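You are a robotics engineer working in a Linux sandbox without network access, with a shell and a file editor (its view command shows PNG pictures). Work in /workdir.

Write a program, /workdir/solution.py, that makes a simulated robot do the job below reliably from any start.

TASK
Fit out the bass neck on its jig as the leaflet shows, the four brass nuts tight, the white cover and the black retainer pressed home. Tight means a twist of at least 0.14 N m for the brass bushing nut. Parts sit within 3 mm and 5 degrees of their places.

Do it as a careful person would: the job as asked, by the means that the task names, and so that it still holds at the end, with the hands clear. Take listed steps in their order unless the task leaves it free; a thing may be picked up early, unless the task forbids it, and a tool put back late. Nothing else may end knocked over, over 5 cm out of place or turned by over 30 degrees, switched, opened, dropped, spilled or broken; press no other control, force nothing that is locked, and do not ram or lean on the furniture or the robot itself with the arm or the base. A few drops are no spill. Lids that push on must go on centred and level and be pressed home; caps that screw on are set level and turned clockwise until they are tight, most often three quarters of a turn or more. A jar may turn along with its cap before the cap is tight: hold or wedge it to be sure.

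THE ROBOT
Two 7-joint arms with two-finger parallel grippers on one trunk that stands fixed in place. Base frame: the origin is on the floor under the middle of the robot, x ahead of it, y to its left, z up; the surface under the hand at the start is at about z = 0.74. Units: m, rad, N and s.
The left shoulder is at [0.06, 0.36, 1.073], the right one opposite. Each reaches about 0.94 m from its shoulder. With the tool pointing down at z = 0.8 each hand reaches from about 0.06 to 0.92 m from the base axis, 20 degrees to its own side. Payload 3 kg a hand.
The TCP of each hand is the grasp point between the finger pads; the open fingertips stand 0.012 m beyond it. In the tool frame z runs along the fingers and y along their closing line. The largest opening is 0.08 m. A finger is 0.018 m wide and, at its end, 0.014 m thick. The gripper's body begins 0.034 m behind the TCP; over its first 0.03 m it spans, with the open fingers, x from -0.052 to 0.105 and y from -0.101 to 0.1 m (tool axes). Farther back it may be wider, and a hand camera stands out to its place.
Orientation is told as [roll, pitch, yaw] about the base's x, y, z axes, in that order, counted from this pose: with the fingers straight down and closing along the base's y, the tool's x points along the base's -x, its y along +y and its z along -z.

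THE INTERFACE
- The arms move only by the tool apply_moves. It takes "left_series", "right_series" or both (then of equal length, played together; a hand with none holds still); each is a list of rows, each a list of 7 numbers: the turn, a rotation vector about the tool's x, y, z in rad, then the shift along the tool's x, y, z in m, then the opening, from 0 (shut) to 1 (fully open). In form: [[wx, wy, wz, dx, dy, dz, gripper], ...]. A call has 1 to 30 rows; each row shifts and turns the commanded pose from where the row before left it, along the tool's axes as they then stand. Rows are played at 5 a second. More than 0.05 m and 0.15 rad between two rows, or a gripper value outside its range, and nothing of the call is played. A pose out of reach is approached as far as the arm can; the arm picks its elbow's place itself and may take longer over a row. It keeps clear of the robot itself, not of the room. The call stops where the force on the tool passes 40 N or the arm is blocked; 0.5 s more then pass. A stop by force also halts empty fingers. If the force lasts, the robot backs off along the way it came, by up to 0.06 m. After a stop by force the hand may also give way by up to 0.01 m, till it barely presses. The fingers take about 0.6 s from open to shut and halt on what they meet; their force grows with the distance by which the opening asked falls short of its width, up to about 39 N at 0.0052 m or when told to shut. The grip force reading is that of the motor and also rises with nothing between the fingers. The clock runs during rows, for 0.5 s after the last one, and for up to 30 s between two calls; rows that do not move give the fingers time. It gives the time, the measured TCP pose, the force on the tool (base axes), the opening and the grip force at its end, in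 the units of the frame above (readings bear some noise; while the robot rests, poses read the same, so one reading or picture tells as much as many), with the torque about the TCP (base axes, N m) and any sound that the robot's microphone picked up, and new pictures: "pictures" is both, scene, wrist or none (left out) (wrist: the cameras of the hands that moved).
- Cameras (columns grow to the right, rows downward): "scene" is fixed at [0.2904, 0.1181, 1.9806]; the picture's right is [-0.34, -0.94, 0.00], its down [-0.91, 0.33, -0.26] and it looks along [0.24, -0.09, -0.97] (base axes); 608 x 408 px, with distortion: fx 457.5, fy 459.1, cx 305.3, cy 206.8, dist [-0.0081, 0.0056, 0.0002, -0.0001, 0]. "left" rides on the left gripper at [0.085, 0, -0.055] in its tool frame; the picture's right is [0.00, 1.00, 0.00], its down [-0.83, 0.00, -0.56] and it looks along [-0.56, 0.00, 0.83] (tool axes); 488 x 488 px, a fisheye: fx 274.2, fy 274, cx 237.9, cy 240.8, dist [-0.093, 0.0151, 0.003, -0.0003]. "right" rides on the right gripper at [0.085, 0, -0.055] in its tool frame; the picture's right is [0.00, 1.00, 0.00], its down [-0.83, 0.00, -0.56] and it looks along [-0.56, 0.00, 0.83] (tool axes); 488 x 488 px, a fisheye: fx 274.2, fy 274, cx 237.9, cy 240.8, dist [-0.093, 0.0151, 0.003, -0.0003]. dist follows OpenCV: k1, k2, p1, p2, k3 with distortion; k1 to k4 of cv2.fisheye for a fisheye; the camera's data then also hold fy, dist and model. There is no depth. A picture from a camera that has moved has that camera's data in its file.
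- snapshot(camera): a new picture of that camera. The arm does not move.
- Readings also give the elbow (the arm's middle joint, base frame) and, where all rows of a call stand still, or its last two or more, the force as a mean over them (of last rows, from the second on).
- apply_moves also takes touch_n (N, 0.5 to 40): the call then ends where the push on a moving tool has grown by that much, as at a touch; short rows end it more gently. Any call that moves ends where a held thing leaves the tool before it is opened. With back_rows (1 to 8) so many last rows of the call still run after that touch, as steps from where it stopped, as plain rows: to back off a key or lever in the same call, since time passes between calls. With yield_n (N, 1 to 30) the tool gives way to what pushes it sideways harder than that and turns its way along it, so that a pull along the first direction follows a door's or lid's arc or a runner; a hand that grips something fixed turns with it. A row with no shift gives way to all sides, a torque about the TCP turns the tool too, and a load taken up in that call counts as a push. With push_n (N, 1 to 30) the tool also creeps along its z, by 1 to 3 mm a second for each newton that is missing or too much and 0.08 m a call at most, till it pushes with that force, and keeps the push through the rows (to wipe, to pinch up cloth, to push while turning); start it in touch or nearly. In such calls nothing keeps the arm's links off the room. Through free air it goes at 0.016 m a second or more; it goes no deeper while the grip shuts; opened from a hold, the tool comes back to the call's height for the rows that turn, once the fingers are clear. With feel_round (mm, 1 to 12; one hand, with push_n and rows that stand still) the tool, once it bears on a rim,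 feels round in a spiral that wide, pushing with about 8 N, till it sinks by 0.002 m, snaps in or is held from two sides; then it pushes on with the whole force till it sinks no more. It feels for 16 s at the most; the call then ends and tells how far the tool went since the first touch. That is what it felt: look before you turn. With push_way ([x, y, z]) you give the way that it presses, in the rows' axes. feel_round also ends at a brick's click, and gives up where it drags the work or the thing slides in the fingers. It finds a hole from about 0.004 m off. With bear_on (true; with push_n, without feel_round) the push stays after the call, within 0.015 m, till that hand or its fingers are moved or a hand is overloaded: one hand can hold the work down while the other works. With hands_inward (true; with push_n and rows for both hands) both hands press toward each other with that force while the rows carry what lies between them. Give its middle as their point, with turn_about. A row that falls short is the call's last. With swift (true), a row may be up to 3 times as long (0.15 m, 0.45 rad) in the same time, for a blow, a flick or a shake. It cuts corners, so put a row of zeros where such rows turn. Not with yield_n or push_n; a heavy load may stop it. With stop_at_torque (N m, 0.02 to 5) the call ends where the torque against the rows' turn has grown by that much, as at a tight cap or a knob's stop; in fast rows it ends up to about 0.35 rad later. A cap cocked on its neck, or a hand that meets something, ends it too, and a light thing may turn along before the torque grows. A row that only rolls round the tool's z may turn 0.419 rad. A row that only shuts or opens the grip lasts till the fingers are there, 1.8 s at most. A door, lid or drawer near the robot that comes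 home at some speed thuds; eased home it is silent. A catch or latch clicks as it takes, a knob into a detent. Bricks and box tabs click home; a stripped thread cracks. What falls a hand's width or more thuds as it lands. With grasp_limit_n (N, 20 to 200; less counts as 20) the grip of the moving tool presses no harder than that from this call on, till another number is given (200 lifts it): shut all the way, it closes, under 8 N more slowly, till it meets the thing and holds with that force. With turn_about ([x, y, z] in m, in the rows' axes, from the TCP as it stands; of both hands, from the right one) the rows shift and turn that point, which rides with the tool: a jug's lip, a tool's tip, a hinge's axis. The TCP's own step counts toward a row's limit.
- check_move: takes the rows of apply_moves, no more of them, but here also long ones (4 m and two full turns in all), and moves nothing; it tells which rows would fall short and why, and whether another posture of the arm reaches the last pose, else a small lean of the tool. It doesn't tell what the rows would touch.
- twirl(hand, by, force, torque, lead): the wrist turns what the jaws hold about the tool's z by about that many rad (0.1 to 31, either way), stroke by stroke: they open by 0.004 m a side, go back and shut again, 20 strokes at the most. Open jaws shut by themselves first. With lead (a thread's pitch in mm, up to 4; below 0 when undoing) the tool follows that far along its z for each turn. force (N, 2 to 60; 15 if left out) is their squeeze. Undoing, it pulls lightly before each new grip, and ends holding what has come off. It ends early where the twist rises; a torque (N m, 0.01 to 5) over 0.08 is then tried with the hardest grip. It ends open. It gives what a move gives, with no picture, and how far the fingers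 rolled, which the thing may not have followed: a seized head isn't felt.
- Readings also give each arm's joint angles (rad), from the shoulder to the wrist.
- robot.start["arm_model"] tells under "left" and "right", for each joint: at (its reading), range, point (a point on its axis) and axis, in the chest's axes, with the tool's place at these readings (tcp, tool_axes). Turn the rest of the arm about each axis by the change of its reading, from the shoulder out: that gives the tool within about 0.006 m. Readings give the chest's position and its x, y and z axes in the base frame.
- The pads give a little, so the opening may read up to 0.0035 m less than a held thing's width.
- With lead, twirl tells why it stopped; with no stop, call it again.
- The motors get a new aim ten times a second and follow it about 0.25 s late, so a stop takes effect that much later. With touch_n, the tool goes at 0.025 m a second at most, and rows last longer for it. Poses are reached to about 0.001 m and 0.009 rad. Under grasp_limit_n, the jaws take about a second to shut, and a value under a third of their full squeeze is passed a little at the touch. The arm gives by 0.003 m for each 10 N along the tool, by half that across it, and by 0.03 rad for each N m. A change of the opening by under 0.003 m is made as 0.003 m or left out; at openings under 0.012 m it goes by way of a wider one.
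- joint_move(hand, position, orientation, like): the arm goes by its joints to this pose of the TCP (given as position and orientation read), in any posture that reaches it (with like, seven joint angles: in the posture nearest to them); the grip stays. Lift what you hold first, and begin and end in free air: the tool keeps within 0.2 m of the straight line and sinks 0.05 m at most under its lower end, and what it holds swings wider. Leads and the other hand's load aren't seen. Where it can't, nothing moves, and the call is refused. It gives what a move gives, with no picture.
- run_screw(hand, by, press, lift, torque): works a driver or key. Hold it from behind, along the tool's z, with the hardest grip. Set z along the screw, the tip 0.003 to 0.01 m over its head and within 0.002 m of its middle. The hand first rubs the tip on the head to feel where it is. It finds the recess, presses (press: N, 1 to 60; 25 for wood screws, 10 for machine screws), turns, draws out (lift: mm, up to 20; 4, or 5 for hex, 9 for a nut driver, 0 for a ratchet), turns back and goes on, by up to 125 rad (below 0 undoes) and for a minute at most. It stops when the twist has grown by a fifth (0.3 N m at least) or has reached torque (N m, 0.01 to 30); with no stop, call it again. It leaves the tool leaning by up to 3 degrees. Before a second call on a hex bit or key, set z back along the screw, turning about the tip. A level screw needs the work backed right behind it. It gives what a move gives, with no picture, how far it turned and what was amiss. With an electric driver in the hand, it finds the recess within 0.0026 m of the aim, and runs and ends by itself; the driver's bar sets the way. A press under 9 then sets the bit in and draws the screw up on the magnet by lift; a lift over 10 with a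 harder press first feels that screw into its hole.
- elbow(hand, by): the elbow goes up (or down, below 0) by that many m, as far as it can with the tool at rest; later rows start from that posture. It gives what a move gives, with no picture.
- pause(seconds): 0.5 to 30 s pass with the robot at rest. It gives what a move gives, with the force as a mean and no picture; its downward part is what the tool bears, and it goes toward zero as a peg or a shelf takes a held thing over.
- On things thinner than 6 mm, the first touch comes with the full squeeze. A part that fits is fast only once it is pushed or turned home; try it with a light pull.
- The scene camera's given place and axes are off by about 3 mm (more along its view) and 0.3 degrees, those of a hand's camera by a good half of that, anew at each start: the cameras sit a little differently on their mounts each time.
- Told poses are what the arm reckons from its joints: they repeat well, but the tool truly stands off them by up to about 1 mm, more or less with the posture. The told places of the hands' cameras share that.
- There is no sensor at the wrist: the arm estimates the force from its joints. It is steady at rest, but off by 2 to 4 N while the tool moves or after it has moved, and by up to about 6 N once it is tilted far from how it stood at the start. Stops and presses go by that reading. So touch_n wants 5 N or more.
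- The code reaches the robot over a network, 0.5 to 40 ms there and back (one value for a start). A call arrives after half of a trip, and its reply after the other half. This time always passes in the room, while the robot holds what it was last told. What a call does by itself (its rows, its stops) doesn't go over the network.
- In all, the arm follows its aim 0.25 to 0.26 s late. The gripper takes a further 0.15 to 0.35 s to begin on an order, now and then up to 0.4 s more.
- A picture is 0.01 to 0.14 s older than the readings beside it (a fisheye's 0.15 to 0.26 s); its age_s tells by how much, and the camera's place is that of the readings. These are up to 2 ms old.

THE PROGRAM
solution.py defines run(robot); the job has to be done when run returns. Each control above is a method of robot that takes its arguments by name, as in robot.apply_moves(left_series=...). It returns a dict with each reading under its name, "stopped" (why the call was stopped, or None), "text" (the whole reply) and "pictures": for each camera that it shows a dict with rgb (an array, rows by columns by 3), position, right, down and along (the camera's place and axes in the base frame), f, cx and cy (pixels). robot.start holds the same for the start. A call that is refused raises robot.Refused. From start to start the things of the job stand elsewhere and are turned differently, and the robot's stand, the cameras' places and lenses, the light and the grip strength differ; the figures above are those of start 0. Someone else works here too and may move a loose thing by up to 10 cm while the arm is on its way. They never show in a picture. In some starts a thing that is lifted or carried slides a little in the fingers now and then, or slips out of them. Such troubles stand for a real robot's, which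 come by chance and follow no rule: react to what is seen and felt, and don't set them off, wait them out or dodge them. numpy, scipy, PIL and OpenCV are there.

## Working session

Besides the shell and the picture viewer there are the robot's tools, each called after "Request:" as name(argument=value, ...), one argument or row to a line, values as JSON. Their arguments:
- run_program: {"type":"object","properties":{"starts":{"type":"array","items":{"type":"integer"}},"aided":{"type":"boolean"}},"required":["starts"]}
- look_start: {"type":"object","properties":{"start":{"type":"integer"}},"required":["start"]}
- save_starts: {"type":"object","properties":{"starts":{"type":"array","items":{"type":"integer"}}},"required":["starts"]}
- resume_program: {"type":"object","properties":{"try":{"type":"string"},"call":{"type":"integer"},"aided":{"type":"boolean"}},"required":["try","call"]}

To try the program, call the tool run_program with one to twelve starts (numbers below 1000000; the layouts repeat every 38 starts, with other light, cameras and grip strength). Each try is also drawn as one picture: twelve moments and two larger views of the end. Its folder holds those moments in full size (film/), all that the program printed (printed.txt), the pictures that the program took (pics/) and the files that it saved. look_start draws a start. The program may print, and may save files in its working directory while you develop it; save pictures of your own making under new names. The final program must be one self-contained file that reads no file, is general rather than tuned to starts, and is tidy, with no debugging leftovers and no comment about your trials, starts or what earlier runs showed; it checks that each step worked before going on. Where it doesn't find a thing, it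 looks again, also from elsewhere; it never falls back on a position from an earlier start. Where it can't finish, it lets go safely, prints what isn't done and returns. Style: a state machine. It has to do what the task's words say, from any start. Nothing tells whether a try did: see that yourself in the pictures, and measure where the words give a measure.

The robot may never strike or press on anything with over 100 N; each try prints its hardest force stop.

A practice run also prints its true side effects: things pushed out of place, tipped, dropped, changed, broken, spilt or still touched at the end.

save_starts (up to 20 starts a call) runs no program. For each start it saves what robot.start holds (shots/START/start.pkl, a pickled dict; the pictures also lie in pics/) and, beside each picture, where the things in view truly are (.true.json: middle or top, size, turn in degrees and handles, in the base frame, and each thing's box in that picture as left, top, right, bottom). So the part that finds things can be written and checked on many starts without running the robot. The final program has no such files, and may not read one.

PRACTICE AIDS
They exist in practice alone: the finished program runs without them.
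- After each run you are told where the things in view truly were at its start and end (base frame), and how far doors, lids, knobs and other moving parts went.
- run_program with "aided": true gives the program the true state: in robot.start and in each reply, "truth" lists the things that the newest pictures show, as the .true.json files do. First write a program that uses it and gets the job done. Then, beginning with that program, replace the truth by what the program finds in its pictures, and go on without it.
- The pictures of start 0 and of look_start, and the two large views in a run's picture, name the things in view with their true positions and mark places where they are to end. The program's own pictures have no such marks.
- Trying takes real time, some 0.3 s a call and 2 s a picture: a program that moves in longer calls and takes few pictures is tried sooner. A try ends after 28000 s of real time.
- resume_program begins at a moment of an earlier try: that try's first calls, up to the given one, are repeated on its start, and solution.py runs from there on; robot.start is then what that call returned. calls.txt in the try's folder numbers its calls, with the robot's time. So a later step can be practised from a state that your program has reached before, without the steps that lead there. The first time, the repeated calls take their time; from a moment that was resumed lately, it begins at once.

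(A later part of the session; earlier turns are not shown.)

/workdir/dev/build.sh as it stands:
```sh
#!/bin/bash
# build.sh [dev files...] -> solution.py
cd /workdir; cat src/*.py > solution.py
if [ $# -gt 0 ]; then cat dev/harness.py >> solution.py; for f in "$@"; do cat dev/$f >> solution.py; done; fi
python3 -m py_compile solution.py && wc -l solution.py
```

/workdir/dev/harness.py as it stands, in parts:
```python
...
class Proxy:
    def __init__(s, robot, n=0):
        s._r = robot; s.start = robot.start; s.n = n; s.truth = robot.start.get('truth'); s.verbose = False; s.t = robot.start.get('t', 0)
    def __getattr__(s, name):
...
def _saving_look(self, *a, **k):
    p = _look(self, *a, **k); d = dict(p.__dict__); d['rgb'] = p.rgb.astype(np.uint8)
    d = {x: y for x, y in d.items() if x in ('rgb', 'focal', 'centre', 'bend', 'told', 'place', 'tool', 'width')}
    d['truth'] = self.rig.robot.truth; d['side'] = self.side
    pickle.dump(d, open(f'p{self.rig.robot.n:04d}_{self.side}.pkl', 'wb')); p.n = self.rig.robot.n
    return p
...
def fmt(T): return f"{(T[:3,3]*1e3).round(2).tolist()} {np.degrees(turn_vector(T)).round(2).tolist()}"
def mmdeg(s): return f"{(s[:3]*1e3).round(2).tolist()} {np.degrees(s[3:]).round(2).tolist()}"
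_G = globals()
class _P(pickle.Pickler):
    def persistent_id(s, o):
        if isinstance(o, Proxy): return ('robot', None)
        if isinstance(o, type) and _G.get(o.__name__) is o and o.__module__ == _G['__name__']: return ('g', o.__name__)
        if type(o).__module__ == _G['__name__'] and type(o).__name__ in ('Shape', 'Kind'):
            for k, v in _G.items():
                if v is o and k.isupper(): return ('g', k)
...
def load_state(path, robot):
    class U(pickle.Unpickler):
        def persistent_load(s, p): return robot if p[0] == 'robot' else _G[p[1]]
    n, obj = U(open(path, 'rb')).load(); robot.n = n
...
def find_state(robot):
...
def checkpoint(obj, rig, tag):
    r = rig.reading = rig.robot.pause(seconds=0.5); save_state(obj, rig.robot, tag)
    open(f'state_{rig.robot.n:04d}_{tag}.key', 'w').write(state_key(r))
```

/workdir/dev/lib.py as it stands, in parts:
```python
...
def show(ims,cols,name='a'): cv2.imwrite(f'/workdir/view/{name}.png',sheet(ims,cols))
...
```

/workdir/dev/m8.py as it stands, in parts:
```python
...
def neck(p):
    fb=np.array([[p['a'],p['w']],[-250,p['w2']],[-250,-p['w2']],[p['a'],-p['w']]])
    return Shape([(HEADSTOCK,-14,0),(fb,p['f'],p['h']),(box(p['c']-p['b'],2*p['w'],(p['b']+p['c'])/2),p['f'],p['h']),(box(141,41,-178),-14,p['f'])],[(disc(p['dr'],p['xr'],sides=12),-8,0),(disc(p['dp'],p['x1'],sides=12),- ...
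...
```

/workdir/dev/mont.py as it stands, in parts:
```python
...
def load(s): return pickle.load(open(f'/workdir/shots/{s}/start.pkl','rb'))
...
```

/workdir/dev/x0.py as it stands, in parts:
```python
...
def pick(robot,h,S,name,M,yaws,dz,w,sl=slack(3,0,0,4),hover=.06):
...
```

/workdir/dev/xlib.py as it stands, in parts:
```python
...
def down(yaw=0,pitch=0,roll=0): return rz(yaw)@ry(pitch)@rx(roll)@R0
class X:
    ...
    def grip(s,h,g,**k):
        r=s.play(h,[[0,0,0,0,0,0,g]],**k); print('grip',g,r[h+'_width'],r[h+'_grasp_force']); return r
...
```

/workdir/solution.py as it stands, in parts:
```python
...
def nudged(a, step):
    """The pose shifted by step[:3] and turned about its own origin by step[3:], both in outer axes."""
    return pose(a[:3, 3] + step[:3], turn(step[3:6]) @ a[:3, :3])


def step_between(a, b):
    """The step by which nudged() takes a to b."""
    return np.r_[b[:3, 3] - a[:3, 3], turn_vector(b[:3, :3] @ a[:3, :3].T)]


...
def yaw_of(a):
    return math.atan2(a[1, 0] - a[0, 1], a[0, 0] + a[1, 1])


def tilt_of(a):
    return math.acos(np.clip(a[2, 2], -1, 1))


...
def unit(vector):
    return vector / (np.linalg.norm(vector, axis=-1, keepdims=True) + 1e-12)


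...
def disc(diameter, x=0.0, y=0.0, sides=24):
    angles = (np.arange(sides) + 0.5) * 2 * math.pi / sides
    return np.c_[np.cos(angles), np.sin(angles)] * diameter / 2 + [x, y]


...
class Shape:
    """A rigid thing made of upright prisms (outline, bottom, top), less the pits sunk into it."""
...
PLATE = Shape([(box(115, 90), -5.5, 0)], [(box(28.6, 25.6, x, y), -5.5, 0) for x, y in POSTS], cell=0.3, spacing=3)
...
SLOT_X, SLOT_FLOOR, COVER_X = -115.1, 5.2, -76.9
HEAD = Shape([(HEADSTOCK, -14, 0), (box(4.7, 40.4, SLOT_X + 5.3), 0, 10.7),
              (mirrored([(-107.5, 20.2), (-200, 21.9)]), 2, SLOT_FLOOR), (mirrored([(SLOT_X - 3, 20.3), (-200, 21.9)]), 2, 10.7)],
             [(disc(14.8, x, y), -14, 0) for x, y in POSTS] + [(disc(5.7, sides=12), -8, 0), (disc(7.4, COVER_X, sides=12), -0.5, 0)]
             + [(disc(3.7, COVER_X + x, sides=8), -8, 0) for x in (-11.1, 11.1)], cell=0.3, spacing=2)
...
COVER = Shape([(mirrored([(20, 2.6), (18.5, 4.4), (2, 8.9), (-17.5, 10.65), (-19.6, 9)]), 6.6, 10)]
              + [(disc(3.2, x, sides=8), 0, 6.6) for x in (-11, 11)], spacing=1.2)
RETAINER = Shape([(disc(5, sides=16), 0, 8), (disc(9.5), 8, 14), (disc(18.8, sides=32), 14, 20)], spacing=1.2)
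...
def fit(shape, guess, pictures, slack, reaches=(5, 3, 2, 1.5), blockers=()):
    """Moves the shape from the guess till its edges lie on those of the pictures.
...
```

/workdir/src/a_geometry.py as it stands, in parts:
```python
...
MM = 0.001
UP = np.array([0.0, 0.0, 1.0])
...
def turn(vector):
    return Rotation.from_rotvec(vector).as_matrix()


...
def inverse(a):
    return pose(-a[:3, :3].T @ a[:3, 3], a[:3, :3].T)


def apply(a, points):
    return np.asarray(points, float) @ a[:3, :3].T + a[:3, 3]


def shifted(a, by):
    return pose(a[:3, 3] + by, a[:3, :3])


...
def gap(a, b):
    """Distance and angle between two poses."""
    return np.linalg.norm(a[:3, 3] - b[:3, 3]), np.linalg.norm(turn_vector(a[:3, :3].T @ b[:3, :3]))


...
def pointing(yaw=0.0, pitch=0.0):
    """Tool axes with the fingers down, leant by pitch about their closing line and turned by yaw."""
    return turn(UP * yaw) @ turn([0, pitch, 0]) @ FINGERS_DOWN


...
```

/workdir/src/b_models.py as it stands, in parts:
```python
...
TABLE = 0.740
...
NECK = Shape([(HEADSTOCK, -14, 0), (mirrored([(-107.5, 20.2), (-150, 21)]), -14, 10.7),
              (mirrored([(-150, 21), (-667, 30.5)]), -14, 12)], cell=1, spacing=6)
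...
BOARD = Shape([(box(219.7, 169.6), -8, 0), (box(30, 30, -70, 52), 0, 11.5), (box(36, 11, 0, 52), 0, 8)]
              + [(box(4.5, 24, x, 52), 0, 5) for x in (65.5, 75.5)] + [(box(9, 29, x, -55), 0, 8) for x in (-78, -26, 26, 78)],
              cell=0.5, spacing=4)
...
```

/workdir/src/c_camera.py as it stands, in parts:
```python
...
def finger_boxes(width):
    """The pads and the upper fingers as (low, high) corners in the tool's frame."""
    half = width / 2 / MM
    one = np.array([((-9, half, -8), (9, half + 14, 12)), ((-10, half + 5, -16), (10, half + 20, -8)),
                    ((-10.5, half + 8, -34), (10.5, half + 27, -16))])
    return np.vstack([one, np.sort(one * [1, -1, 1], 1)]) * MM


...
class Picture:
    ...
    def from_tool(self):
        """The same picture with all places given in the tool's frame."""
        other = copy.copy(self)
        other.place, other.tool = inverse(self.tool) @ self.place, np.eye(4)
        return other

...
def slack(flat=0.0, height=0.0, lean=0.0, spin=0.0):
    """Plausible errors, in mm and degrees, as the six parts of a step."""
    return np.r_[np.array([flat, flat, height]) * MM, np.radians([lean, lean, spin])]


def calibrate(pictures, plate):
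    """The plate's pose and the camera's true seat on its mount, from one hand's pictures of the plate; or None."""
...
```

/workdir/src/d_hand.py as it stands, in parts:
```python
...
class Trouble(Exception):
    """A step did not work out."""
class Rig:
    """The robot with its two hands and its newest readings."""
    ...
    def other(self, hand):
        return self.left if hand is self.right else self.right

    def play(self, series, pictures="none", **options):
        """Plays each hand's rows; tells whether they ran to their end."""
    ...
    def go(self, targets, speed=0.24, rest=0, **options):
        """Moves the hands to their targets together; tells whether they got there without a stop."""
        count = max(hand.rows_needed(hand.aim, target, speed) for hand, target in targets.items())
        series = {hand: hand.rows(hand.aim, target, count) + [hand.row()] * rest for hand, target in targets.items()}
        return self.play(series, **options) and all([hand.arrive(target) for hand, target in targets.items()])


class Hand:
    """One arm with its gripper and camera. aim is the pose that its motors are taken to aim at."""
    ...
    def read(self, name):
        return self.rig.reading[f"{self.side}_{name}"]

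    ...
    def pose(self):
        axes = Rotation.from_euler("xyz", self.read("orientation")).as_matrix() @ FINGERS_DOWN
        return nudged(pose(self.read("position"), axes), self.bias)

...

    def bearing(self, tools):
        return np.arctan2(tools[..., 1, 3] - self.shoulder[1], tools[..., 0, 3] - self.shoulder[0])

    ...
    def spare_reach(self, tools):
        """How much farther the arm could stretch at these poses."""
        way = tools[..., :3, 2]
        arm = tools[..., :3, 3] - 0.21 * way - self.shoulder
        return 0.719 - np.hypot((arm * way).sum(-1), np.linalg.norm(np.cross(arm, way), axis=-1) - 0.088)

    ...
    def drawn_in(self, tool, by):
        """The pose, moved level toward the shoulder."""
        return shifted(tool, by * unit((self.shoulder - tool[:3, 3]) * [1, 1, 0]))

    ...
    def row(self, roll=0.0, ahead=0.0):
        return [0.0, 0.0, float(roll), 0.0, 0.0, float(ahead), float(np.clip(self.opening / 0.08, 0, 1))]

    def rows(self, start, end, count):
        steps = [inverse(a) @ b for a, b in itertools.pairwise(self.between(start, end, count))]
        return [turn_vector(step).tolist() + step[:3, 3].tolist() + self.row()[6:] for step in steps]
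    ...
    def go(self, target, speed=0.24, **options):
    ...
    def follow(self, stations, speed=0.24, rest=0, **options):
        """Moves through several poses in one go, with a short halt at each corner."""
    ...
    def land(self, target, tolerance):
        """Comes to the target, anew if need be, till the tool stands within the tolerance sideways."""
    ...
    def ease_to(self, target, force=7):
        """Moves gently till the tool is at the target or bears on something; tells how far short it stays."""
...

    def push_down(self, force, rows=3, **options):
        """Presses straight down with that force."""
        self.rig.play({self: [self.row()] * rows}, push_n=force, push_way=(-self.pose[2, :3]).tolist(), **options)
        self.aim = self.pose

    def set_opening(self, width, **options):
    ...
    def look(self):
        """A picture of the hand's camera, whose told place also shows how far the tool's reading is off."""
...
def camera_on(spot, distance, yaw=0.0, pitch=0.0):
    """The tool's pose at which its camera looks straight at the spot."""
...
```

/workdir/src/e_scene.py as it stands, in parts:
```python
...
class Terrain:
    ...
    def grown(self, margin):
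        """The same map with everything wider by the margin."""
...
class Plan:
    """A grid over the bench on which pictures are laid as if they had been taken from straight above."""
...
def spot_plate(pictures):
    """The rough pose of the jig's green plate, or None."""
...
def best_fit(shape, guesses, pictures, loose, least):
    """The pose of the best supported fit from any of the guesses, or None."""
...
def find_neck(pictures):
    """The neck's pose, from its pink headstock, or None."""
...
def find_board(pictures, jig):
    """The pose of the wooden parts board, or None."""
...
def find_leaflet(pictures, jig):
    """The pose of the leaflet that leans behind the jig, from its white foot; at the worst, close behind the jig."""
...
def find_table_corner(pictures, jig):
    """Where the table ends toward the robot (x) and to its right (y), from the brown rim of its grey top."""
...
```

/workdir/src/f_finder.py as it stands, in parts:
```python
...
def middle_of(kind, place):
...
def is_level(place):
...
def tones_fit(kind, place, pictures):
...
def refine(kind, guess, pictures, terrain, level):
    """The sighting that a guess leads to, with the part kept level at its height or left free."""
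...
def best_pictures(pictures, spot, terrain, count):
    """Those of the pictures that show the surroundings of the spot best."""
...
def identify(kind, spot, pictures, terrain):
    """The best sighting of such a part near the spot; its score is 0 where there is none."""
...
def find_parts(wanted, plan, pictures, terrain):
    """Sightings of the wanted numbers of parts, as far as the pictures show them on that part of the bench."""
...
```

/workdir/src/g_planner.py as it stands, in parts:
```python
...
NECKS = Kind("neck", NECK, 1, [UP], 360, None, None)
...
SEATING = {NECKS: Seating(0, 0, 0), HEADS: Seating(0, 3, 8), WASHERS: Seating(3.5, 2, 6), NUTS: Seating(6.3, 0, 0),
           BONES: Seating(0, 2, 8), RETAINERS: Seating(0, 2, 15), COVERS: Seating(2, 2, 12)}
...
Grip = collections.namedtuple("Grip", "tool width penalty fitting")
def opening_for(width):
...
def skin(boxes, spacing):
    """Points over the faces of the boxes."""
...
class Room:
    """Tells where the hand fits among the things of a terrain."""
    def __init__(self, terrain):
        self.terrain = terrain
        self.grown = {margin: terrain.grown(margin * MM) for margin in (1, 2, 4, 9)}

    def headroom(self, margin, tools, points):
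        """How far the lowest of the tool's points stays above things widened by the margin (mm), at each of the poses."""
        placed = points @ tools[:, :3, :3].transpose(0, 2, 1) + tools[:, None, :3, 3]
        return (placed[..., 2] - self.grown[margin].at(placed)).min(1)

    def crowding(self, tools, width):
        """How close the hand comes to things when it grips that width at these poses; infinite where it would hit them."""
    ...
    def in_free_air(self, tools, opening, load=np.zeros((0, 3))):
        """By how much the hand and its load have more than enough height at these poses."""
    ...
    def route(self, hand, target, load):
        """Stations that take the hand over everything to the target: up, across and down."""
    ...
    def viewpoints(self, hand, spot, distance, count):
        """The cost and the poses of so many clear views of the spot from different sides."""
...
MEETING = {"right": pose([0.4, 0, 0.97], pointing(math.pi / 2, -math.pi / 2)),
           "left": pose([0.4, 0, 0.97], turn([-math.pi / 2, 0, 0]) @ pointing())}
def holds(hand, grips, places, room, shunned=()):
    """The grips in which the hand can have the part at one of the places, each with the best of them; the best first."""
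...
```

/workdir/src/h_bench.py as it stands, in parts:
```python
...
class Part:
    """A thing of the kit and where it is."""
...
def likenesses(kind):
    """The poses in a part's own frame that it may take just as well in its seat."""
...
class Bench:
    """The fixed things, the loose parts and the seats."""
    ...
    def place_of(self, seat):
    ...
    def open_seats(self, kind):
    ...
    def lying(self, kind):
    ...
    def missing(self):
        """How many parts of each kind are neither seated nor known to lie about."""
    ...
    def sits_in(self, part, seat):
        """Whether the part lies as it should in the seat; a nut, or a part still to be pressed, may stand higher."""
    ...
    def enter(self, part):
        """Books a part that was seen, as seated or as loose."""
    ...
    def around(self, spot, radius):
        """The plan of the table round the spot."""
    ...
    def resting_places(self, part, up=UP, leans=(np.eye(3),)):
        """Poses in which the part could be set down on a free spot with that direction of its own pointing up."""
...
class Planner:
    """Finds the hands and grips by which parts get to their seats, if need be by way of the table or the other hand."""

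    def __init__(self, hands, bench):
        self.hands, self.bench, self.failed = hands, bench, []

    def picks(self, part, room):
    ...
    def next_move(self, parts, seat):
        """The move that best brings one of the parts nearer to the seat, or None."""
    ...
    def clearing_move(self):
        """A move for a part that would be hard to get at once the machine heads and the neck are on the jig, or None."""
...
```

```bash
cd /workdir; cat > src/i_skills.py <<'E'


# ---------------------------------------------------------------- looking about

def calibration_views(hand, spot):
    views = ((0, 0.3, 0.17), (-1.57, 0.2, 0.15), (-2.6, 0, 0.17), (1.2, 0.2, 0.15), (0, -0.1, 0.15))
    return [camera_on(spot, distance, yaw * hand.sign, pitch) for yaw, pitch, distance in views]


def survey_views(spot):
    views = ((-0.1, 0.05, 0), (-0.1, -0.15, 0), (-0.1, -0.35, 0), (0.12, -0.35, 1.6), (0.12, -0.17, 2.6), (0.1, 0.03, 2.6))
    return [camera_on(np.r_[spot[:2] + [x, y], TABLE], 0.26, yaw, 0.35) for x, y, yaw in views]


class Scout:
    """Moves the hands about above the bench and keeps the knowledge of the bench up to date."""

    def __init__(self, rig):
        self.rig, self.bench = rig, None

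    def travel(self, hand, target, room, load=np.zeros((0, 3))):
        if not hand.follow(room.route(hand, target, load), 0.15 if len(load) else 0.24):
            raise Trouble(f"the {hand.side} hand did not get to where it should")

    def park(self, hand, room):
        if gap(hand.aim, hand.parking)[0] > 20 * MM:
            self.travel(hand, hand.parking, room)

    def use(self, hand, room):
        """Gets the other hand out of this one's way."""
        self.park(self.rig.other(hand), room)
        return hand

    def pictures_from(self, hand, tools, room):
        """Pictures from these poses, each drawn in toward the robot as far as reach and room demand."""
        pictures, hand.opening = [], 0.08
        for tool in tools:
            nearer = [hand.drawn_in(tool, by) for by in np.arange(0, 0.3, 0.005)]
            good = (hand.spare_reach(np.array(nearer)) > 25 * MM) & (room.in_free_air(nearer, 0.08) > 0)
            if good.any():
                self.travel(hand, nearer[good.argmax()], room)
                pictures.append(hand.look())
        return pictures

    def look_at(self, spot, distance, count):
        """Pictures of the spot from so many sides, by the hand that gets there best."""
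        room = Room(self.bench.terrain())
        views = {hand: room.viewpoints(hand, spot, distance, count) for hand in self.rig.hands}
        hand = min(views, key=lambda hand: views[hand][0] + count * (gap(hand.aim, hand.parking)[0] < 20 * MM))
        return self.pictures_from(self.use(hand, room), views[hand][1], room)

    def overview(self, attempt):
        """A picture of each hand from high above, each attempt from farther out."""
        self.rig.go({hand: pose([0.5 + 0.04 * attempt, 0.125 + 0.275 * hand.sign, 1.1], pointing(0, 0.15 - 0.1 * attempt))
                     for hand in self.rig.hands})
        return [hand.look() for hand in self.rig.hands]

    def survey(self, attempt):
        """Finds the jig, sets both cameras right by its plate, and finds everything else."""
        overview = self.overview(attempt)
        rough = spot_plate(overview[:1])
        if rough is None:
            raise Trouble("the jig is not in sight")
        bench = Bench(rough, find_leaflet(overview, rough))
        room = Room(bench.terrain())
        for hand in (self.rig.left, self.rig.right):
            pictures = self.pictures_from(self.use(hand, room), calibration_views(hand, rough[:3, 3]), room)
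            found = calibrate(pictures, rough)
            if found is None:
                raise Trouble("the jig's plate does not show clearly")
            bench.jig, hand.mount = found
        overview[0].place = overview[0].told @ hand.mount
        wide = overview[:1] + self.pictures_from(hand, survey_views(bench.jig[:3, 3]), room)
        pictures += wide[1:]
        bench.leaflet, bench.corner = find_leaflet(wide, bench.jig), find_table_corner(wide, bench.jig)
        bench.board, neck = find_board(pictures, bench.jig), find_neck(overview[:1] + pictures)
        if bench.board is None or neck is None:
            raise Trouble("the neck or the parts board is not in sight")
        bench.neck, self.bench = Part(NECKS, neck), bench
        self.take_stock(pictures, Plan(bench.corner + 8 * MM, bench.jig[:2, 3] + [0.33, 0.25], 1.5 * MM))

    def take_stock(self, pictures, plan):
        """Strikes off loose parts that the pictures do not bear out, and books the missing ones that they show."""
        bench = self.bench
        for part in list(bench.loose):
            terrain = bench.terrain(part)
            views = best_pictures(pictures, part.middle, terrain, 3)
            if len(views) > 1 and np.linalg.norm(plan.flat - part.middle[:2], axis=-1).min() < 2 * MM:
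                seen = refine(part.kind, part.place, views, terrain, is_level(part.place))
                if seen.score < LIKELY or gap(seen.place, part.place)[0] > 2.5 * MM:
                    bench.loose.remove(part)
        for _ in range(3):
            rejected = False
            for seen in find_parts(bench.missing(), plan, pictures, bench.terrain()):
                if seen.score < SURE or seen.kind is BONES or not is_level(seen.place):
                    middle = middle_of(seen.kind, seen.place)
                    part = Part(seen.kind, seen.place)
                    bench.loose.append(part)
                    close = self.look_at(middle, 0.15, 2 + (seen.kind is BONES))
                    bench.loose.remove(part)
                    pictures = pictures + close
                    seen = identify(seen.kind, middle, close + best_pictures(pictures[:-len(close)], middle, bench.terrain(), 1), bench.terrain())
                if seen.score > LIKELY:
                    bench.enter(Part(seen.kind, seen.place))
                else:
                    rejected = True
            if not rejected:
                break

    def search_near(self, spot):
        spot = np.r_[np.maximum(spot[:2], self.bench.corner + 60 * MM), TABLE + 20 * MM]
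        pictures = self.look_at(spot, 0.22, 3)
        board = best_fit(BOARD, [self.bench.board], pictures, slack(6, 0, 0, 3), 0.4)
        self.bench.board = self.bench.board if board is None else board
        self.take_stock(pictures, self.bench.around(spot, 0.16))

    def search_for(self, kind):
        """Looks over the whole table, patch by patch, till a loose part of that kind turns up."""
        for y, x in itertools.product((-0.15, -0.38, 0.08, 0.3, 0.52), (-0.13, 0.1)):
            if not self.bench.lying(kind) and self.bench.open_seats(kind):
                self.search_near(self.bench.jig[:3, 3] + [x, y, 0])
        if not self.bench.lying(kind) and self.bench.open_seats(kind):
            raise Trouble(f"a {kind.name} is nowhere to be seen")

    def find_neck_again(self):
        bench = self.bench
        pictures = self.look_at(bench.neck.place[:3, 3], 0.25, 2)
        place = find_neck(pictures)
        if place is None:
            pictures = self.overview(0)
            place = find_neck(pictures)
        if place is None:
            raise Trouble("the neck is not in sight")
        bench.neck.place = place
        place = find_neck(self.look_at(place[:3, 3], 0.16, 2))
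        bench.neck.place = bench.neck.place if place is None else place


# ---------------------------------------------------------------- handling parts

HOVER, LANDING = 42 * MM, 11 * MM


def backed_off(tool, by):
    return tool @ pose([0, 0, -by])


class Load:
    """A part in a hand; held is its pose in the tool's frame."""

    def __init__(self, hand, part, held):
        self.hand, self.part, self.held, self.width = hand, part, held, hand.width

    @property
    def points(self):
        return apply(self.held, self.part.kind.shape.points[::3])

    def is_there(self):
        return self.hand.width > max(self.width - 3.5 * MM, 0.5 * self.width)

    def tool_for(self, place):
        return place @ inverse(self.held)

    def check(self, picture):
        """Corrects the pose in the hand from a picture of that hand, also if the part has slid."""
        shape, view = self.part.kind.shape, [picture.from_tool()]
        best = fit(shape, self.held, view, np.r_[0.6 * MM, 0.3 * MM, 0.6 * MM, np.radians([0.7, 1.5, 1.5])], (3, 2, 1.5, 1.5))
        moves = [pose([x * MM, 0, z * MM]) for x, z in ((0, 0), (3, 0), (-3, 0), (0, 3), (0, -3), (0, 6), (0, 9), (6, 0), (-6, 0))]
        moves += [pose(axes=turn([0, angle, 0])) for angle in (-0.5, -0.25, 0.25, 0.5)]
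        guesses = [move @ self.held for move in moves] + [self.held @ pose(yaw=yaw) for yaw in (-0.26, 0.26)]
        wide = max((fit(shape, guess, view, np.r_[2 * MM, 0.5 * MM, 2 * MM, np.radians([2, 8, 5])], (5, 3, 2, 1.5, 1.5))
                    for guess in guesses), key=lambda one: one.support * min(one.count / max(best.count, 1), 1))
        self.held = (wide if wide.support > best.support + 0.1 else best).place


class Fitter(Scout):
    """Picks parts up, passes them on, puts them down or into their seats, and fastens them."""

    def __init__(self, rig):
        super().__init__(rig)
        self.load, self.doubt, self.failed = None, None, []

    def check_hold(self):
        if not self.load.is_there():
            raise Trouble(f"the {self.load.part.kind.name} has slipped out of the fingers")

    def carry(self, target, room):
        self.travel(self.load.hand, target, room, self.load.points)
        self.check_hold()

    def grasp(self, hand, part, grip):
        """Shuts the fingers on the part, which lies between them."""
        miss = (inverse(hand.pose) @ part.place @ grip.tool)[:3, 3] * [1, 0, 1]
        hand.set_opening(0)
        if not -3.4 * MM < hand.width - grip.width < 1.5 * MM:
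            hand.set_opening(opening_for(grip.width))
            raise Trouble(f"the fingers did not shut on the {part.kind.name} as they should")
        return Load(hand, part, pose(miss) @ inverse(grip.tool))

    def hover_over(self, hand, part, relative, room):
        """Brings the hand over a pose that is given in the part's frame, and makes sure of the part's place."""
        self.doubt = part.middle
        self.travel(hand, shifted(backed_off(part.place @ relative, 15 * MM), UP * 30 * MM), room)
        picture = hand.look()
        if part.kind is not NECKS:
            level = is_level(part.place)
            loose = slack(2, 0.1, 0, 4 * (part.kind.period > 10)) if level else slack(1, 0.5, 2, 3)
            seen = fit(part.kind.shape, part.place, [picture], loose, (6, 4, 3, 2, 1.5), room.terrain)
            if seen.count > 15 and (seen.support < 0.3 or gap(seen.place, part.place)[0] > 4 * MM):
                raise Trouble(f"the {part.kind.name} is not where it was")
            part.place = seen.place

    def close_in(self, hand, part, grip, room):
        """Lowers the open fingers round the part and takes hold of it."""
        tool = part.place @ grip.tool
        self.failed.append(tool)
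        grazing = room.headroom(1, tool[None], skin(finger_boxes(grip.width), 1))[0] < 0.7 * MM
        if not hand.go(backed_off(tool, 15 * MM), 0.1) or hand.ease_to(shifted(tool, -UP * 1.2 * MM * grazing)) > (1.5 + grazing) * MM:
            raise Trouble(f"the fingers were stopped short of the {part.kind.name}")
        self.load = self.grasp(hand, part, grip)
        hand.go(shifted(hand.aim, UP * 15 * MM), 0.04)
        self.check_hold()
        self.failed.pop()

    def pick_up(self, part, pick, room):
        hand = self.use(pick.hand, Room(self.bench.terrain()))
        hand.opening = opening_for(pick.grip.width)
        self.hover_over(hand, part, pick.grip.tool, Room(self.bench.terrain()), room)
        self.close_in(hand, part, pick.grip, room)
E
```

```text
(no output)
```

```bash
cd /workdir; python3 - <<'E'
p='src/d_hand.py'; s=open(p).read()
s=s.replace('''        for _ in range(3):
            before = self.pose
            if self.go(target, 0.025, touch_n=force) or min(gap(self.pose, target)[0], gap(self.pose, before)[0]) < 1.5 * MM:
                break
        return (self.pose - target)[:3, 3] @ -target[:3, 2]
''','''        way = unit((target - self.pose)[:3, 3])
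        for _ in range(3):
            before = self.pose
            if self.go(target, 0.025, touch_n=force) or min(gap(self.pose, target)[0], gap(self.pose, before)[0]) < 2.5 * MM:
                break
        return (target - self.pose)[:3, 3] @ way
''')
s=s.replace('''    def push_down(self, force, rows=3, **options):
        """Presses straight down with that force."""
        self.rig.play({self: [self.row()] * rows}, push_n=force, push_way=(-self.pose[2, :3]).tolist(), **options)
        self.aim = self.pose
''','''    def push_down(self, force, rows, **options):
        """Plays the rows while pressing straight down with that force."""
        self.rig.play({self: rows}, push_n=force, push_way=(-self.pose[2, :3]).tolist(), **options)
        self.aim = self.pose

    def roll(self, angle, step, ahead=0.0, **options):
        """Turns the last joint (clockwise seen from the wrist) in rows of that step; tells whether nothing stopped it."""
        count = max(1, math.ceil(abs(angle) / step))
        done = self.rig.play({self: [self.row(angle / count, ahead / count)] * count}, **options)
        self.aim = self.pose
        return done
''')
s=s.replace('''    def bearing(self, tools):''','''    @property
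    def is_parked(self):
        return gap(self.aim, self.parking)[0] < 20 * MM

    def bearing(self, tools):''')
open(p,'w').write(s)
p='src/g_planner.py'; s=open(p).read()
s=s.replace("self.grown = {margin: terrain.grown(margin * MM) for margin in (1, 2, 4, 9)}","self.grown = functools.cache(lambda margin: terrain.grown(margin * MM))").replace("self.grown[margin].at","self.grown(margin).at")
open(p,'w').write(s)
E
cat > src/i_skills.py <<'E'


# ---------------------------------------------------------------- looking about

def calibration_views(hand, spot):
    views = ((0, 0.3, 0.17), (-1.57, 0.2, 0.15), (-2.6, 0, 0.17), (1.2, 0.2, 0.15), (0, -0.1, 0.15))
    return [camera_on(spot, distance, yaw * hand.sign, pitch) for yaw, pitch, distance in views]


def survey_views(spot):
    views = ((-0.1, 0.05, 0), (-0.1, -0.15, 0), (-0.1, -0.35, 0), (0.12, -0.35, 1.6), (0.12, -0.17, 2.6), (0.1, 0.03, 2.6))
    return [camera_on(np.r_[spot[:2] + [x, y], TABLE], 0.26, yaw, 0.35) for x, y, yaw in views]


class Scout:
    """Moves the empty hands about above the bench and keeps the knowledge of the bench up to date."""

    def __init__(self, rig):
        self.rig, self.bench = rig, None

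    def travel(self, hand, target, room=None, load=np.zeros((0, 3))):
        stations = (room or Room(self.bench.terrain())).route(hand, target, load)
        if not hand.follow(stations, 0.15 if len(load) else 0.24):
            raise Trouble(f"the {hand.side} hand did not get to where it should")

    def park(self, hand, room=None):
        if not hand.is_parked:
            self.travel(hand, hand.parking, room)

    def use(self, hand):
        """Gets the other hand out of this one's way."""
        self.park(self.rig.other(hand))
        return hand

    def pictures_from(self, hand, tools, room):
        """Pictures from these poses, each drawn in toward the robot as far as reach and room demand."""
        pictures, hand.opening = [], 0.08
        for tool in tools:
            nearer = np.array([hand.drawn_in(tool, by) for by in np.arange(0, 0.3, 0.005)])
            good = (hand.spare_reach(nearer) > 20 * MM) & (room.in_free_air(nearer, 0.08) > 0)
            if good.any():
                self.travel(hand, nearer[good.argmax()], room)
                pictures.append(hand.look())
        return pictures

    def look_at(self, spot, distance, count):
        """Pictures of the spot from so many sides, by the hand that gets there best."""
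        room = Room(self.bench.terrain())
        views = {hand: room.viewpoints(hand, spot, distance, count) for hand in self.rig.hands}
        hand = min(views, key=lambda hand: views[hand][0] + count * hand.is_parked)
        return self.pictures_from(self.use(hand), views[hand][1], room)

    def overview(self, attempt):
        """A picture of each hand from high above, at each attempt from somewhere else."""
        self.rig.go({hand: pose([0.5, 0.125 + 0.275 * hand.sign + 0.03 * attempt, 1.1], pointing(0, 0.15 - 0.1 * attempt))
                     for hand in self.rig.hands})
        return [hand.look() for hand in self.rig.hands]

    def survey(self, attempt):
        """Finds the jig, sets both cameras right by its plate, and finds everything else."""
        overview = self.overview(attempt)
        rough = spot_plate(overview[:1])
        if rough is None:
            raise Trouble("the jig is not in sight")
        self.bench = bench = Bench(rough, find_leaflet(overview, rough))
        room = Room(bench.terrain())
        for hand in (self.rig.left, self.rig.right):
            pictures = self.pictures_from(self.use(hand), calibration_views(hand, rough[:3, 3]), room)
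            found = calibrate(pictures, rough)
            if found is None:
                raise Trouble("the jig's plate does not show clearly")
            bench.jig, hand.mount = found
        overview[0].place = overview[0].told @ hand.mount
        wide = overview[:1] + self.pictures_from(hand, survey_views(bench.jig[:3, 3]), room)
        pictures += wide[1:]
        bench.leaflet, bench.corner = find_leaflet(wide, bench.jig), find_table_corner(wide, bench.jig)
        bench.board, neck = find_board(pictures, bench.jig), find_neck(overview[:1] + pictures)
        if bench.board is None or neck is None:
            raise Trouble("the neck or the parts board is not in sight")
        bench.neck = Part(NECKS, neck)
        self.find_missing(pictures, Plan(bench.corner + 8 * MM, bench.jig[:2, 3] + [0.33, 0.25], 1.5 * MM))

    def examine(self, part, pictures):
        """Books the loose part anew from close up, or strikes it off; the new pictures join the others."""
        close = self.look_at(part.middle, 0.15, 2 + (part.kind is BONES))
        self.bench.loose.remove(part)
        terrain = self.bench.terrain()
        seen = identify(part.kind, part.middle, close + best_pictures(pictures, part.middle, terrain, 1), terrain)
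        pictures += close
        if seen.score > LIKELY:
            self.bench.enter(Part(part.kind, seen.place))

    def find_missing(self, pictures, plan):
        """Books the missing parts that the pictures show; doubtful or leaning ones get a closer look."""
        for _ in range(3):
            found = find_parts(self.bench.missing(), plan, pictures, self.bench.terrain())
            parts = [Part(seen.kind, seen.place) for seen in found]
            self.bench.loose += parts
            expected = self.bench.missing()
            for seen, part in zip(found, parts):
                if seen.score < SURE or seen.kind is BONES or not is_level(seen.place):
                    self.examine(part, pictures)
            if self.bench.missing() == expected:
                break

    def seen_in(self, seat, pictures, guesses=None):
        """The part that the pictures show lying as it should in the seat, or None."""
        kind, terrain = seat.kind, self.bench.terrain(seat.part)
        guesses = guesses or [shifted(self.bench.place_of(seat), UP * height * MM) @ likeness
                              for height in (0, 3, 6) for likeness in likenesses(kind)[:4 if kind is NUTS else 1]]
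        loose = slack(1.2, 0.5 * len(pictures), 1.5, 4 * (kind.period > 10))
        seen = max((fit(kind.shape, guess, pictures, loose, (4, 3, 2, 1.5), terrain) for guess in guesses), key=lambda one: one.support)
        part = Part(kind, seen.place)
        return part if seen.support > 0.35 and tones_fit(kind, seen.place, pictures) and self.bench.sits_in(part, seat) else None

    def search_near(self, spot):
        """Takes stock round the spot: strikes off the loose parts that are gone, and books the missing ones."""
        bench, spot = self.bench, np.r_[np.maximum(spot[:2], self.bench.corner + 60 * MM), TABLE + 20 * MM]
        pictures, plan = self.look_at(spot, 0.22, 3), bench.around(spot, 0.16)
        board = best_fit(BOARD, [bench.board], pictures, slack(6, 0, 0, 3), 0.4)
        bench.board = bench.board if board is None else board
        for part in [part for part in bench.loose if np.abs(part.middle - spot)[:2].max() < 0.15]:
            terrain = bench.terrain(part)
            views = best_pictures(pictures, part.middle, terrain, 3)
            if views:
                seen = refine(part.kind, part.place, views, terrain, is_level(part.place))
                if seen.score < LIKELY or gap(seen.place, part.place)[0] > 2.5 * MM:
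                    bench.loose.remove(part)
        self.find_missing(pictures, plan)

    def search_for(self, kind):
        """Looks over the whole table, patch by patch, till a loose part of that kind turns up."""
        for y, x in itertools.product((-0.15, -0.38, 0.08, 0.3, 0.52), (-0.13, 0.1)):
            self.search_near(self.bench.jig[:3, 3] + [x, y, 0])
            if self.bench.lying(kind):
                return
        raise Trouble(f"a {kind.name} is nowhere to be seen")

    def search_for_neck(self):
        neck = self.bench.neck
        place = find_neck(self.look_at(neck.place[:3, 3], 0.25, 2))
        place = find_neck(self.overview(0)) if place is None else place
        if place is None:
            raise Trouble("the neck is not in sight")
        neck.place = place
        place = best_fit(HEAD, [place], self.look_at(place[:3, 3], 0.16, 2), slack(4, 4, 2, 2), 0.35)
        neck.place = neck.place if place is None else place


# ---------------------------------------------------------------- handling parts

HOVER, LANDING = 42 * MM, 11 * MM


def backed_off(tool, by):
    return tool @ pose([0, 0, -by])


class Load:
    """A part in a hand; held is its pose in the tool's frame, origin where it was picked up."""

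    def __init__(self, hand, part, held):
        self.hand, self.part, self.held, self.width, self.origin = hand, part, held, hand.width, part.place

    def is_there(self):
        return self.hand.width > max(self.width - 3.5 * MM, 0.5 * self.width)

    def tool_for(self, place, above=0.0):
        return shifted(place, UP * above) @ inverse(self.held)

    def correct(self, picture):
        """Corrects the pose in the hand from a picture of that hand, also if the part has slid."""
        shape, view = self.part.kind.shape, [picture.from_tool()]
        best = fit(shape, self.held, view, np.r_[0.6 * MM, 0.3 * MM, 0.6 * MM, np.radians([0.7, 1.5, 1.5])], (3, 2, 1.5, 1.5))
        moves = [pose([x * MM, 0, z * MM]) for x, z in ((0, 0), (3, 0), (-3, 0), (0, 3), (0, -3), (0, 6), (0, 9), (6, 0), (-6, 0))]
        moves += [pose(axes=turn([0, angle, 0])) for angle in (-0.5, -0.25, 0.25, 0.5)]
        guesses = [move @ self.held for move in moves] + [self.held @ pose(yaw=yaw) for yaw in (-0.26, 0.26)]
        wide = max((fit(shape, guess, view, np.r_[2 * MM, 0.5 * MM, 2 * MM, np.radians([2, 8, 5])], (5, 3, 2, 1.5, 1.5))
                    for guess in guesses), key=lambda one: one.support * min(one.count / max(best.count, 1), 1))
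        self.held = (wide if wide.support > best.support + 0.1 else best).place


class Handler(Scout):
    """Picks parts up, passes them on, drags them and sets them down. doubt is the spot to look at if that fails."""

    def __init__(self, rig):
        super().__init__(rig)
        self.load, self.doubt, self.failed = None, None, []

    def check_hold(self):
        if not self.load.is_there():
            raise Trouble(f"the {self.load.part.kind.name} has slipped out of the fingers")

    def carry(self, target):
        load = self.load
        self.travel(load.hand, target, Room(self.bench.terrain(load.part)), apply(load.held, load.part.kind.shape.points[::3]))
        self.check_hold()

    def hover_over(self, hand, part, relative):
        """Brings the hand over a pose that is given in the part's frame."""
        self.doubt = part.middle
        self.failed.append(part.place @ relative)
        self.travel(hand, shifted(backed_off(part.place @ relative, 15 * MM), UP * 30 * MM))
        self.failed.pop()

    def make_sure_of(self, part, picture):
        """Corrects the place of a part that should lie under the hand."""
        loose = slack(2, 0.1, 0, 4 * (part.kind.period > 10)) if is_level(part.place) else slack(1, 0.5, 2, 3)
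        seen = fit(part.kind.shape, part.place, [picture], loose, (6, 4, 3, 2, 1.5), self.bench.terrain(part))
        if seen.count > 15 and (seen.support < 0.3 or gap(seen.place, part.place)[0] > 4 * MM):
            raise Trouble(f"the {part.kind.name} is not where it was")
        part.place = seen.place

    def grasp(self, hand, part, grip):
        """Shuts the fingers on the part that lies between them."""
        miss = (inverse(hand.pose) @ part.place @ grip.tool)[:3, 3] * [1, 0, 1]
        hand.set_opening(0)
        if not -3.4 * MM < hand.width - grip.width < 1.5 * MM:
            hand.set_opening(opening_for(grip.width))
            raise Trouble(f"the fingers did not shut on the {part.kind.name} as they should")
        return Load(hand, part, pose(miss) @ inverse(grip.tool))

    def lift(self, hand, part, grip):
        """Lowers the open fingers round the part, takes hold of it and lifts it a little."""
        tool = part.place @ grip.tool
        self.failed.append(tool)
        grazing = Room(self.bench.terrain(part)).headroom(1, tool[None], skin(finger_boxes(grip.width), 1))[0] < 0.7 * MM
        arrived = hand.go(backed_off(tool, 15 * MM), 0.1)
        if not arrived or hand.ease_to(shifted(tool, -UP * 1.2 * MM * grazing)) > (1.5 + grazing) * MM:
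            raise Trouble(f"the fingers were stopped short of the {part.kind.name}")
        self.load = self.grasp(hand, part, grip)
        hand.go(shifted(hand.aim, UP * 15 * MM), 0.04)
        self.check_hold()
        self.failed.pop()

    def pick_up(self, part, pick):
        hand = self.use(pick.hand)
        hand.opening = opening_for(pick.grip.width)
        self.hover_over(hand, part, pick.grip.tool)
        self.make_sure_of(part, hand.look())
        self.lift(hand, part, pick.grip)

    def let_go(self):
        """Opens the fingers and takes them away."""
        load, self.load = self.load, None
        hand = load.hand
        load.part.place = hand.pose @ load.held
        self.doubt = load.part.middle
        hand.set_opening(opening_for(load.width + 1 * MM))
        hand.follow([backed_off(hand.aim, 15 * MM), shifted(backed_off(hand.aim, 15 * MM), UP * 30 * MM)], 0.1)

    def set_down(self, place):
        """Sets the load down on the bench and looks how it has come to lie."""
        load, hand = self.load, self.load.hand
        self.carry(load.tool_for(place, HOVER))
        load.correct(hand.look())
        hand.go(load.tool_for(place, 8 * MM), 0.08)
        hand.ease_to(load.tool_for(place, -0.5 * MM), 6)
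        self.let_go()
        self.examine(load.part, [hand.look()])

    def drag(self, drag):
        """Presses lightly on the part with the shut fingers, draws it along, and looks how it has come to lie."""
        hand, part, relative = self.use(drag.hand), drag.part, inverse(drag.part.place) @ drag.tool
        hand.opening = 0
        self.hover_over(hand, part, relative)
        self.make_sure_of(part, hand.look())
        hand.go(shifted(part.place @ relative, UP * 8 * MM), 0.1)
        hand.ease_to(shifted(part.place @ relative, -UP * 2 * MM), 5)
        start = hand.pose
        hand.push_down(5, hand.rows(start, shifted(start, drag.shift), math.ceil(np.linalg.norm(drag.shift) / (6 * MM))))
        part.place = shifted(part.place, (hand.pose - start)[:3, 3] * [1, 1, 0])
        hand.go(shifted(hand.aim, UP * HOVER), 0.1)
        self.examine(part, [hand.look()])

    def pass_on(self, taker, grip):
        """Passes the load to the other hand, which takes it in that grip."""
        load, giver, part = self.load, self.load.hand, self.load.part
        ahead = pose([max(self.bench.corner[0] - 0.32, 0), 0, 0])
        waiting = {hand: ahead @ pose([0.44, 0.25 * hand.sign, 1], pointing()) for hand in (giver, taker)}
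        given, taken = ahead @ MEETING[giver.side] @ load.held, ahead @ MEETING[taker.side] @ inverse(grip.tool)
        place = nudged(given, step_between(given, taken) / 2)
        spare = Room(self.bench.terrain(part)).in_free_air([load.tool_for(place), backed_off(place @ grip.tool, 0.12)], 0.05)
        place = shifted(place, UP * max(20 * MM - spare.min(), 0))
        taker.opening = opening_for(grip.width)
        self.carry(waiting[giver])
        self.travel(taker, waiting[taker])
        try:
            if not giver.go(load.tool_for(place), 0.15):
                raise Trouble(f"the {giver.side} hand did not get to the meeting place")
            load.correct(giver.look())
            place = giver.pose @ load.held
            if not taker.follow([backed_off(place @ grip.tool, by) for by in (0.12, 0.04)]):
                raise Trouble(f"the {taker.side} hand did not get to the meeting place")
            self.check_hold()
            part.place = fit(part.kind.shape, place, [taker.look()], slack(1.2, 1.2, 1.5, 1.5), (6, 4, 3, 2, 1.5)).place
            taker.go(backed_off(part.place @ grip.tool, 12 * MM), 0.08)
            if taker.ease_to(part.place @ grip.tool) > 1.5 * MM:
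                raise Trouble(f"the fingers were stopped short of the {part.kind.name}")
            self.load = self.grasp(taker, part, grip)
            giver.set_opening(opening_for(load.width + 4 * MM))
        finally:
            holder = self.load.hand
            for hand in (self.rig.other(holder), holder):
                if hand.aim[2, 2] > -0.9:
                    hand.follow([backed_off(hand.aim, 0.08), waiting[hand]], 0.15)
            self.park(self.rig.other(holder))
        self.check_hold()

    def rid_of_load(self):
        """Sets the load down wherever that can be done in the grip that the hand has."""
        load, hand, part = self.load, self.load.hand, self.load.part
        hand.go(shifted(hand.aim, UP * 25 * MM), 0.05)
        room, grip = Room(self.bench.terrain(part)), Grip(inverse(load.held), load.width, 0, False)
        for above, up in itertools.product((0, 4 * MM, 12 * MM), part.kind.rests):
            places = [load.origin] if part.kind is NECKS else self.bench.resting_places(part, up)
            puts = holds(hand, [grip], [shifted(place, UP * above) for place in places], room)
            if puts:
                self.carry(load.tool_for(puts[0].place, HOVER))
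                break
        hand.ease_to(shifted(hand.aim, -UP * 0.15), 6)
        self.let_go()


# ---------------------------------------------------------------- seating and fastening

NUT_FLATS, THREAD = 19 * MM, 1 * MM
HAND_SPACE = Shape([(disc(300), 0, 150)], cell=10, spacing=500)


class Fitter(Handler):
    """Puts parts into their seats and fastens them."""

    def correct_base(self, seat, picture):
        """Corrects the place of the plate or the headstock that bears the seat, as this camera sees it from here."""
        bench, load = self.bench, self.load
        terrain = bench.terrain(load and load.part)
        if load:
            terrain.add(load.part.kind.shape, picture.tool @ load.held)
        shape, place = (PLATE, bench.jig) if seat.kind is HEADS else (HEAD, bench.neck.place)
        seen = fit(shape, place, [picture], slack(1, 0.3, 0.05, 0.3), (4, 3, 2, 1.5), terrain)
        if seen.support > 0.35 and seen.count > 80:
            if seat.kind is HEADS:
                bench.jig = seen.place
            else:
                bench.neck.place = seen.place

    def insert(self, seat, likeness, attempt):
        """One try at putting the load into the seat from above; tells whether it went in."""
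        load, hand, how = self.load, self.load.hand, SEATING[seat.kind]
        picture = hand.look()
        load.correct(picture)
        self.correct_base(seat, picture)
        goal = self.bench.place_of(seat) @ pose(yaw=(0, 0, 0.025, -0.025)[attempt]) @ likeness
        if np.isinf(Room(self.bench.terrain(load.part)).crowding(load.tool_for(goal, (how.release + 3) * MM)[None], load.width)[0]):
            raise Trouble(f"the {seat.kind.name} lies badly in the fingers")

        def still_to_go():
            return middle_of(seat.kind, hand.pose @ load.held)[2] - middle_of(seat.kind, goal)[2] - how.release * MM

        if not hand.land(load.tool_for(goal, LANDING), 0.3 * MM):
            return False
        hand.ease_to(shifted(hand.aim, -UP * (still_to_go() + 1.2 * MM)))
        if still_to_go() > 2 * MM and how.feel:
            hand.push_down(how.force, [hand.row()] * 3, feel_round=how.feel + attempt // 2)
        self.check_hold()
        return still_to_go() < 2.5 * MM

    def seat_load(self, seat, place):
        """Takes the load to the seat, in which it is to stand like that pose, and leaves it there."""
        load, hand = self.load, self.load.hand
        likeness = inverse(shifted(self.bench.place_of(seat), UP * SEATING[seat.kind].release * MM)) @ place
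        for attempt in range(4):
            self.carry(load.tool_for(self.bench.place_of(seat) @ likeness, HOVER))
            if self.insert(seat, likeness, attempt):
                break
            hand.go(shifted(hand.aim, UP * 20 * MM), 0.05)
        else:
            raise Trouble(f"the {seat.kind.name} does not go into its seat")
        self.let_go()
        self.bench.loose.remove(load.part)
        seat.part = self.seen_in(seat, [hand.look()], [load.part.place, self.bench.place_of(seat) @ likeness])
        seat.part = seat.part or self.seen_in(seat, self.look_at(load.part.middle, 0.15, 2))
        if not seat.part:
            raise Trouble(f"the {seat.kind.name} does not lie in its seat as it should")

    def watch_neck(self, spotter):
        """Brings the spotter's camera to where it sees the headstock, clear of the other hand; gives the room for it."""
        terrain = self.bench.terrain()
        terrain.add(HAND_SPACE, pose(self.rig.other(spotter).pose[:3, 3]))
        room, spotter.opening = Room(terrain), 0.08
        self.travel(spotter, room.viewpoints(spotter, self.bench.neck.place[:3, 3], 0.16, 1)[1][0], room)
        return room

    def sight_neck(self, spotter, guesses):
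        """Corrects the neck's place from a new picture."""
        place = best_fit(HEAD, guesses, [spotter.look()], slack(3, 3, 1, 0.7), 0.4)
        if place is None:
            raise Trouble("the neck is not where it should be")
        self.bench.neck.place = place
        if self.load:
            self.load.held = inverse(self.load.hand.pose) @ place

    def seat_neck(self, seat, pick):
        """One hand lays the neck over the posts while the other's camera guides it."""
        bench, neck, hand, spotter = self.bench, self.bench.neck, pick.hand, self.rig.other(pick.hand)
        hand.opening = opening_for(pick.grip.width)
        self.hover_over(self.use(hand), neck, pick.grip.tool)
        room = self.watch_neck(spotter)
        self.sight_neck(spotter, [neck.place])
        self.park(spotter, room)
        self.lift(hand, neck, pick.grip)
        posts = [one.part.place[:3, 3] - bench.place_of(one)[:3, 3] for one in bench.seats if one.kind is HEADS]
        load, goal = self.load, shifted(bench.place_of(seat), np.mean(posts, 0) * [1, 1, 0])
        self.carry(load.tool_for(goal, 55 * MM))
        neck.place = hand.pose @ load.held
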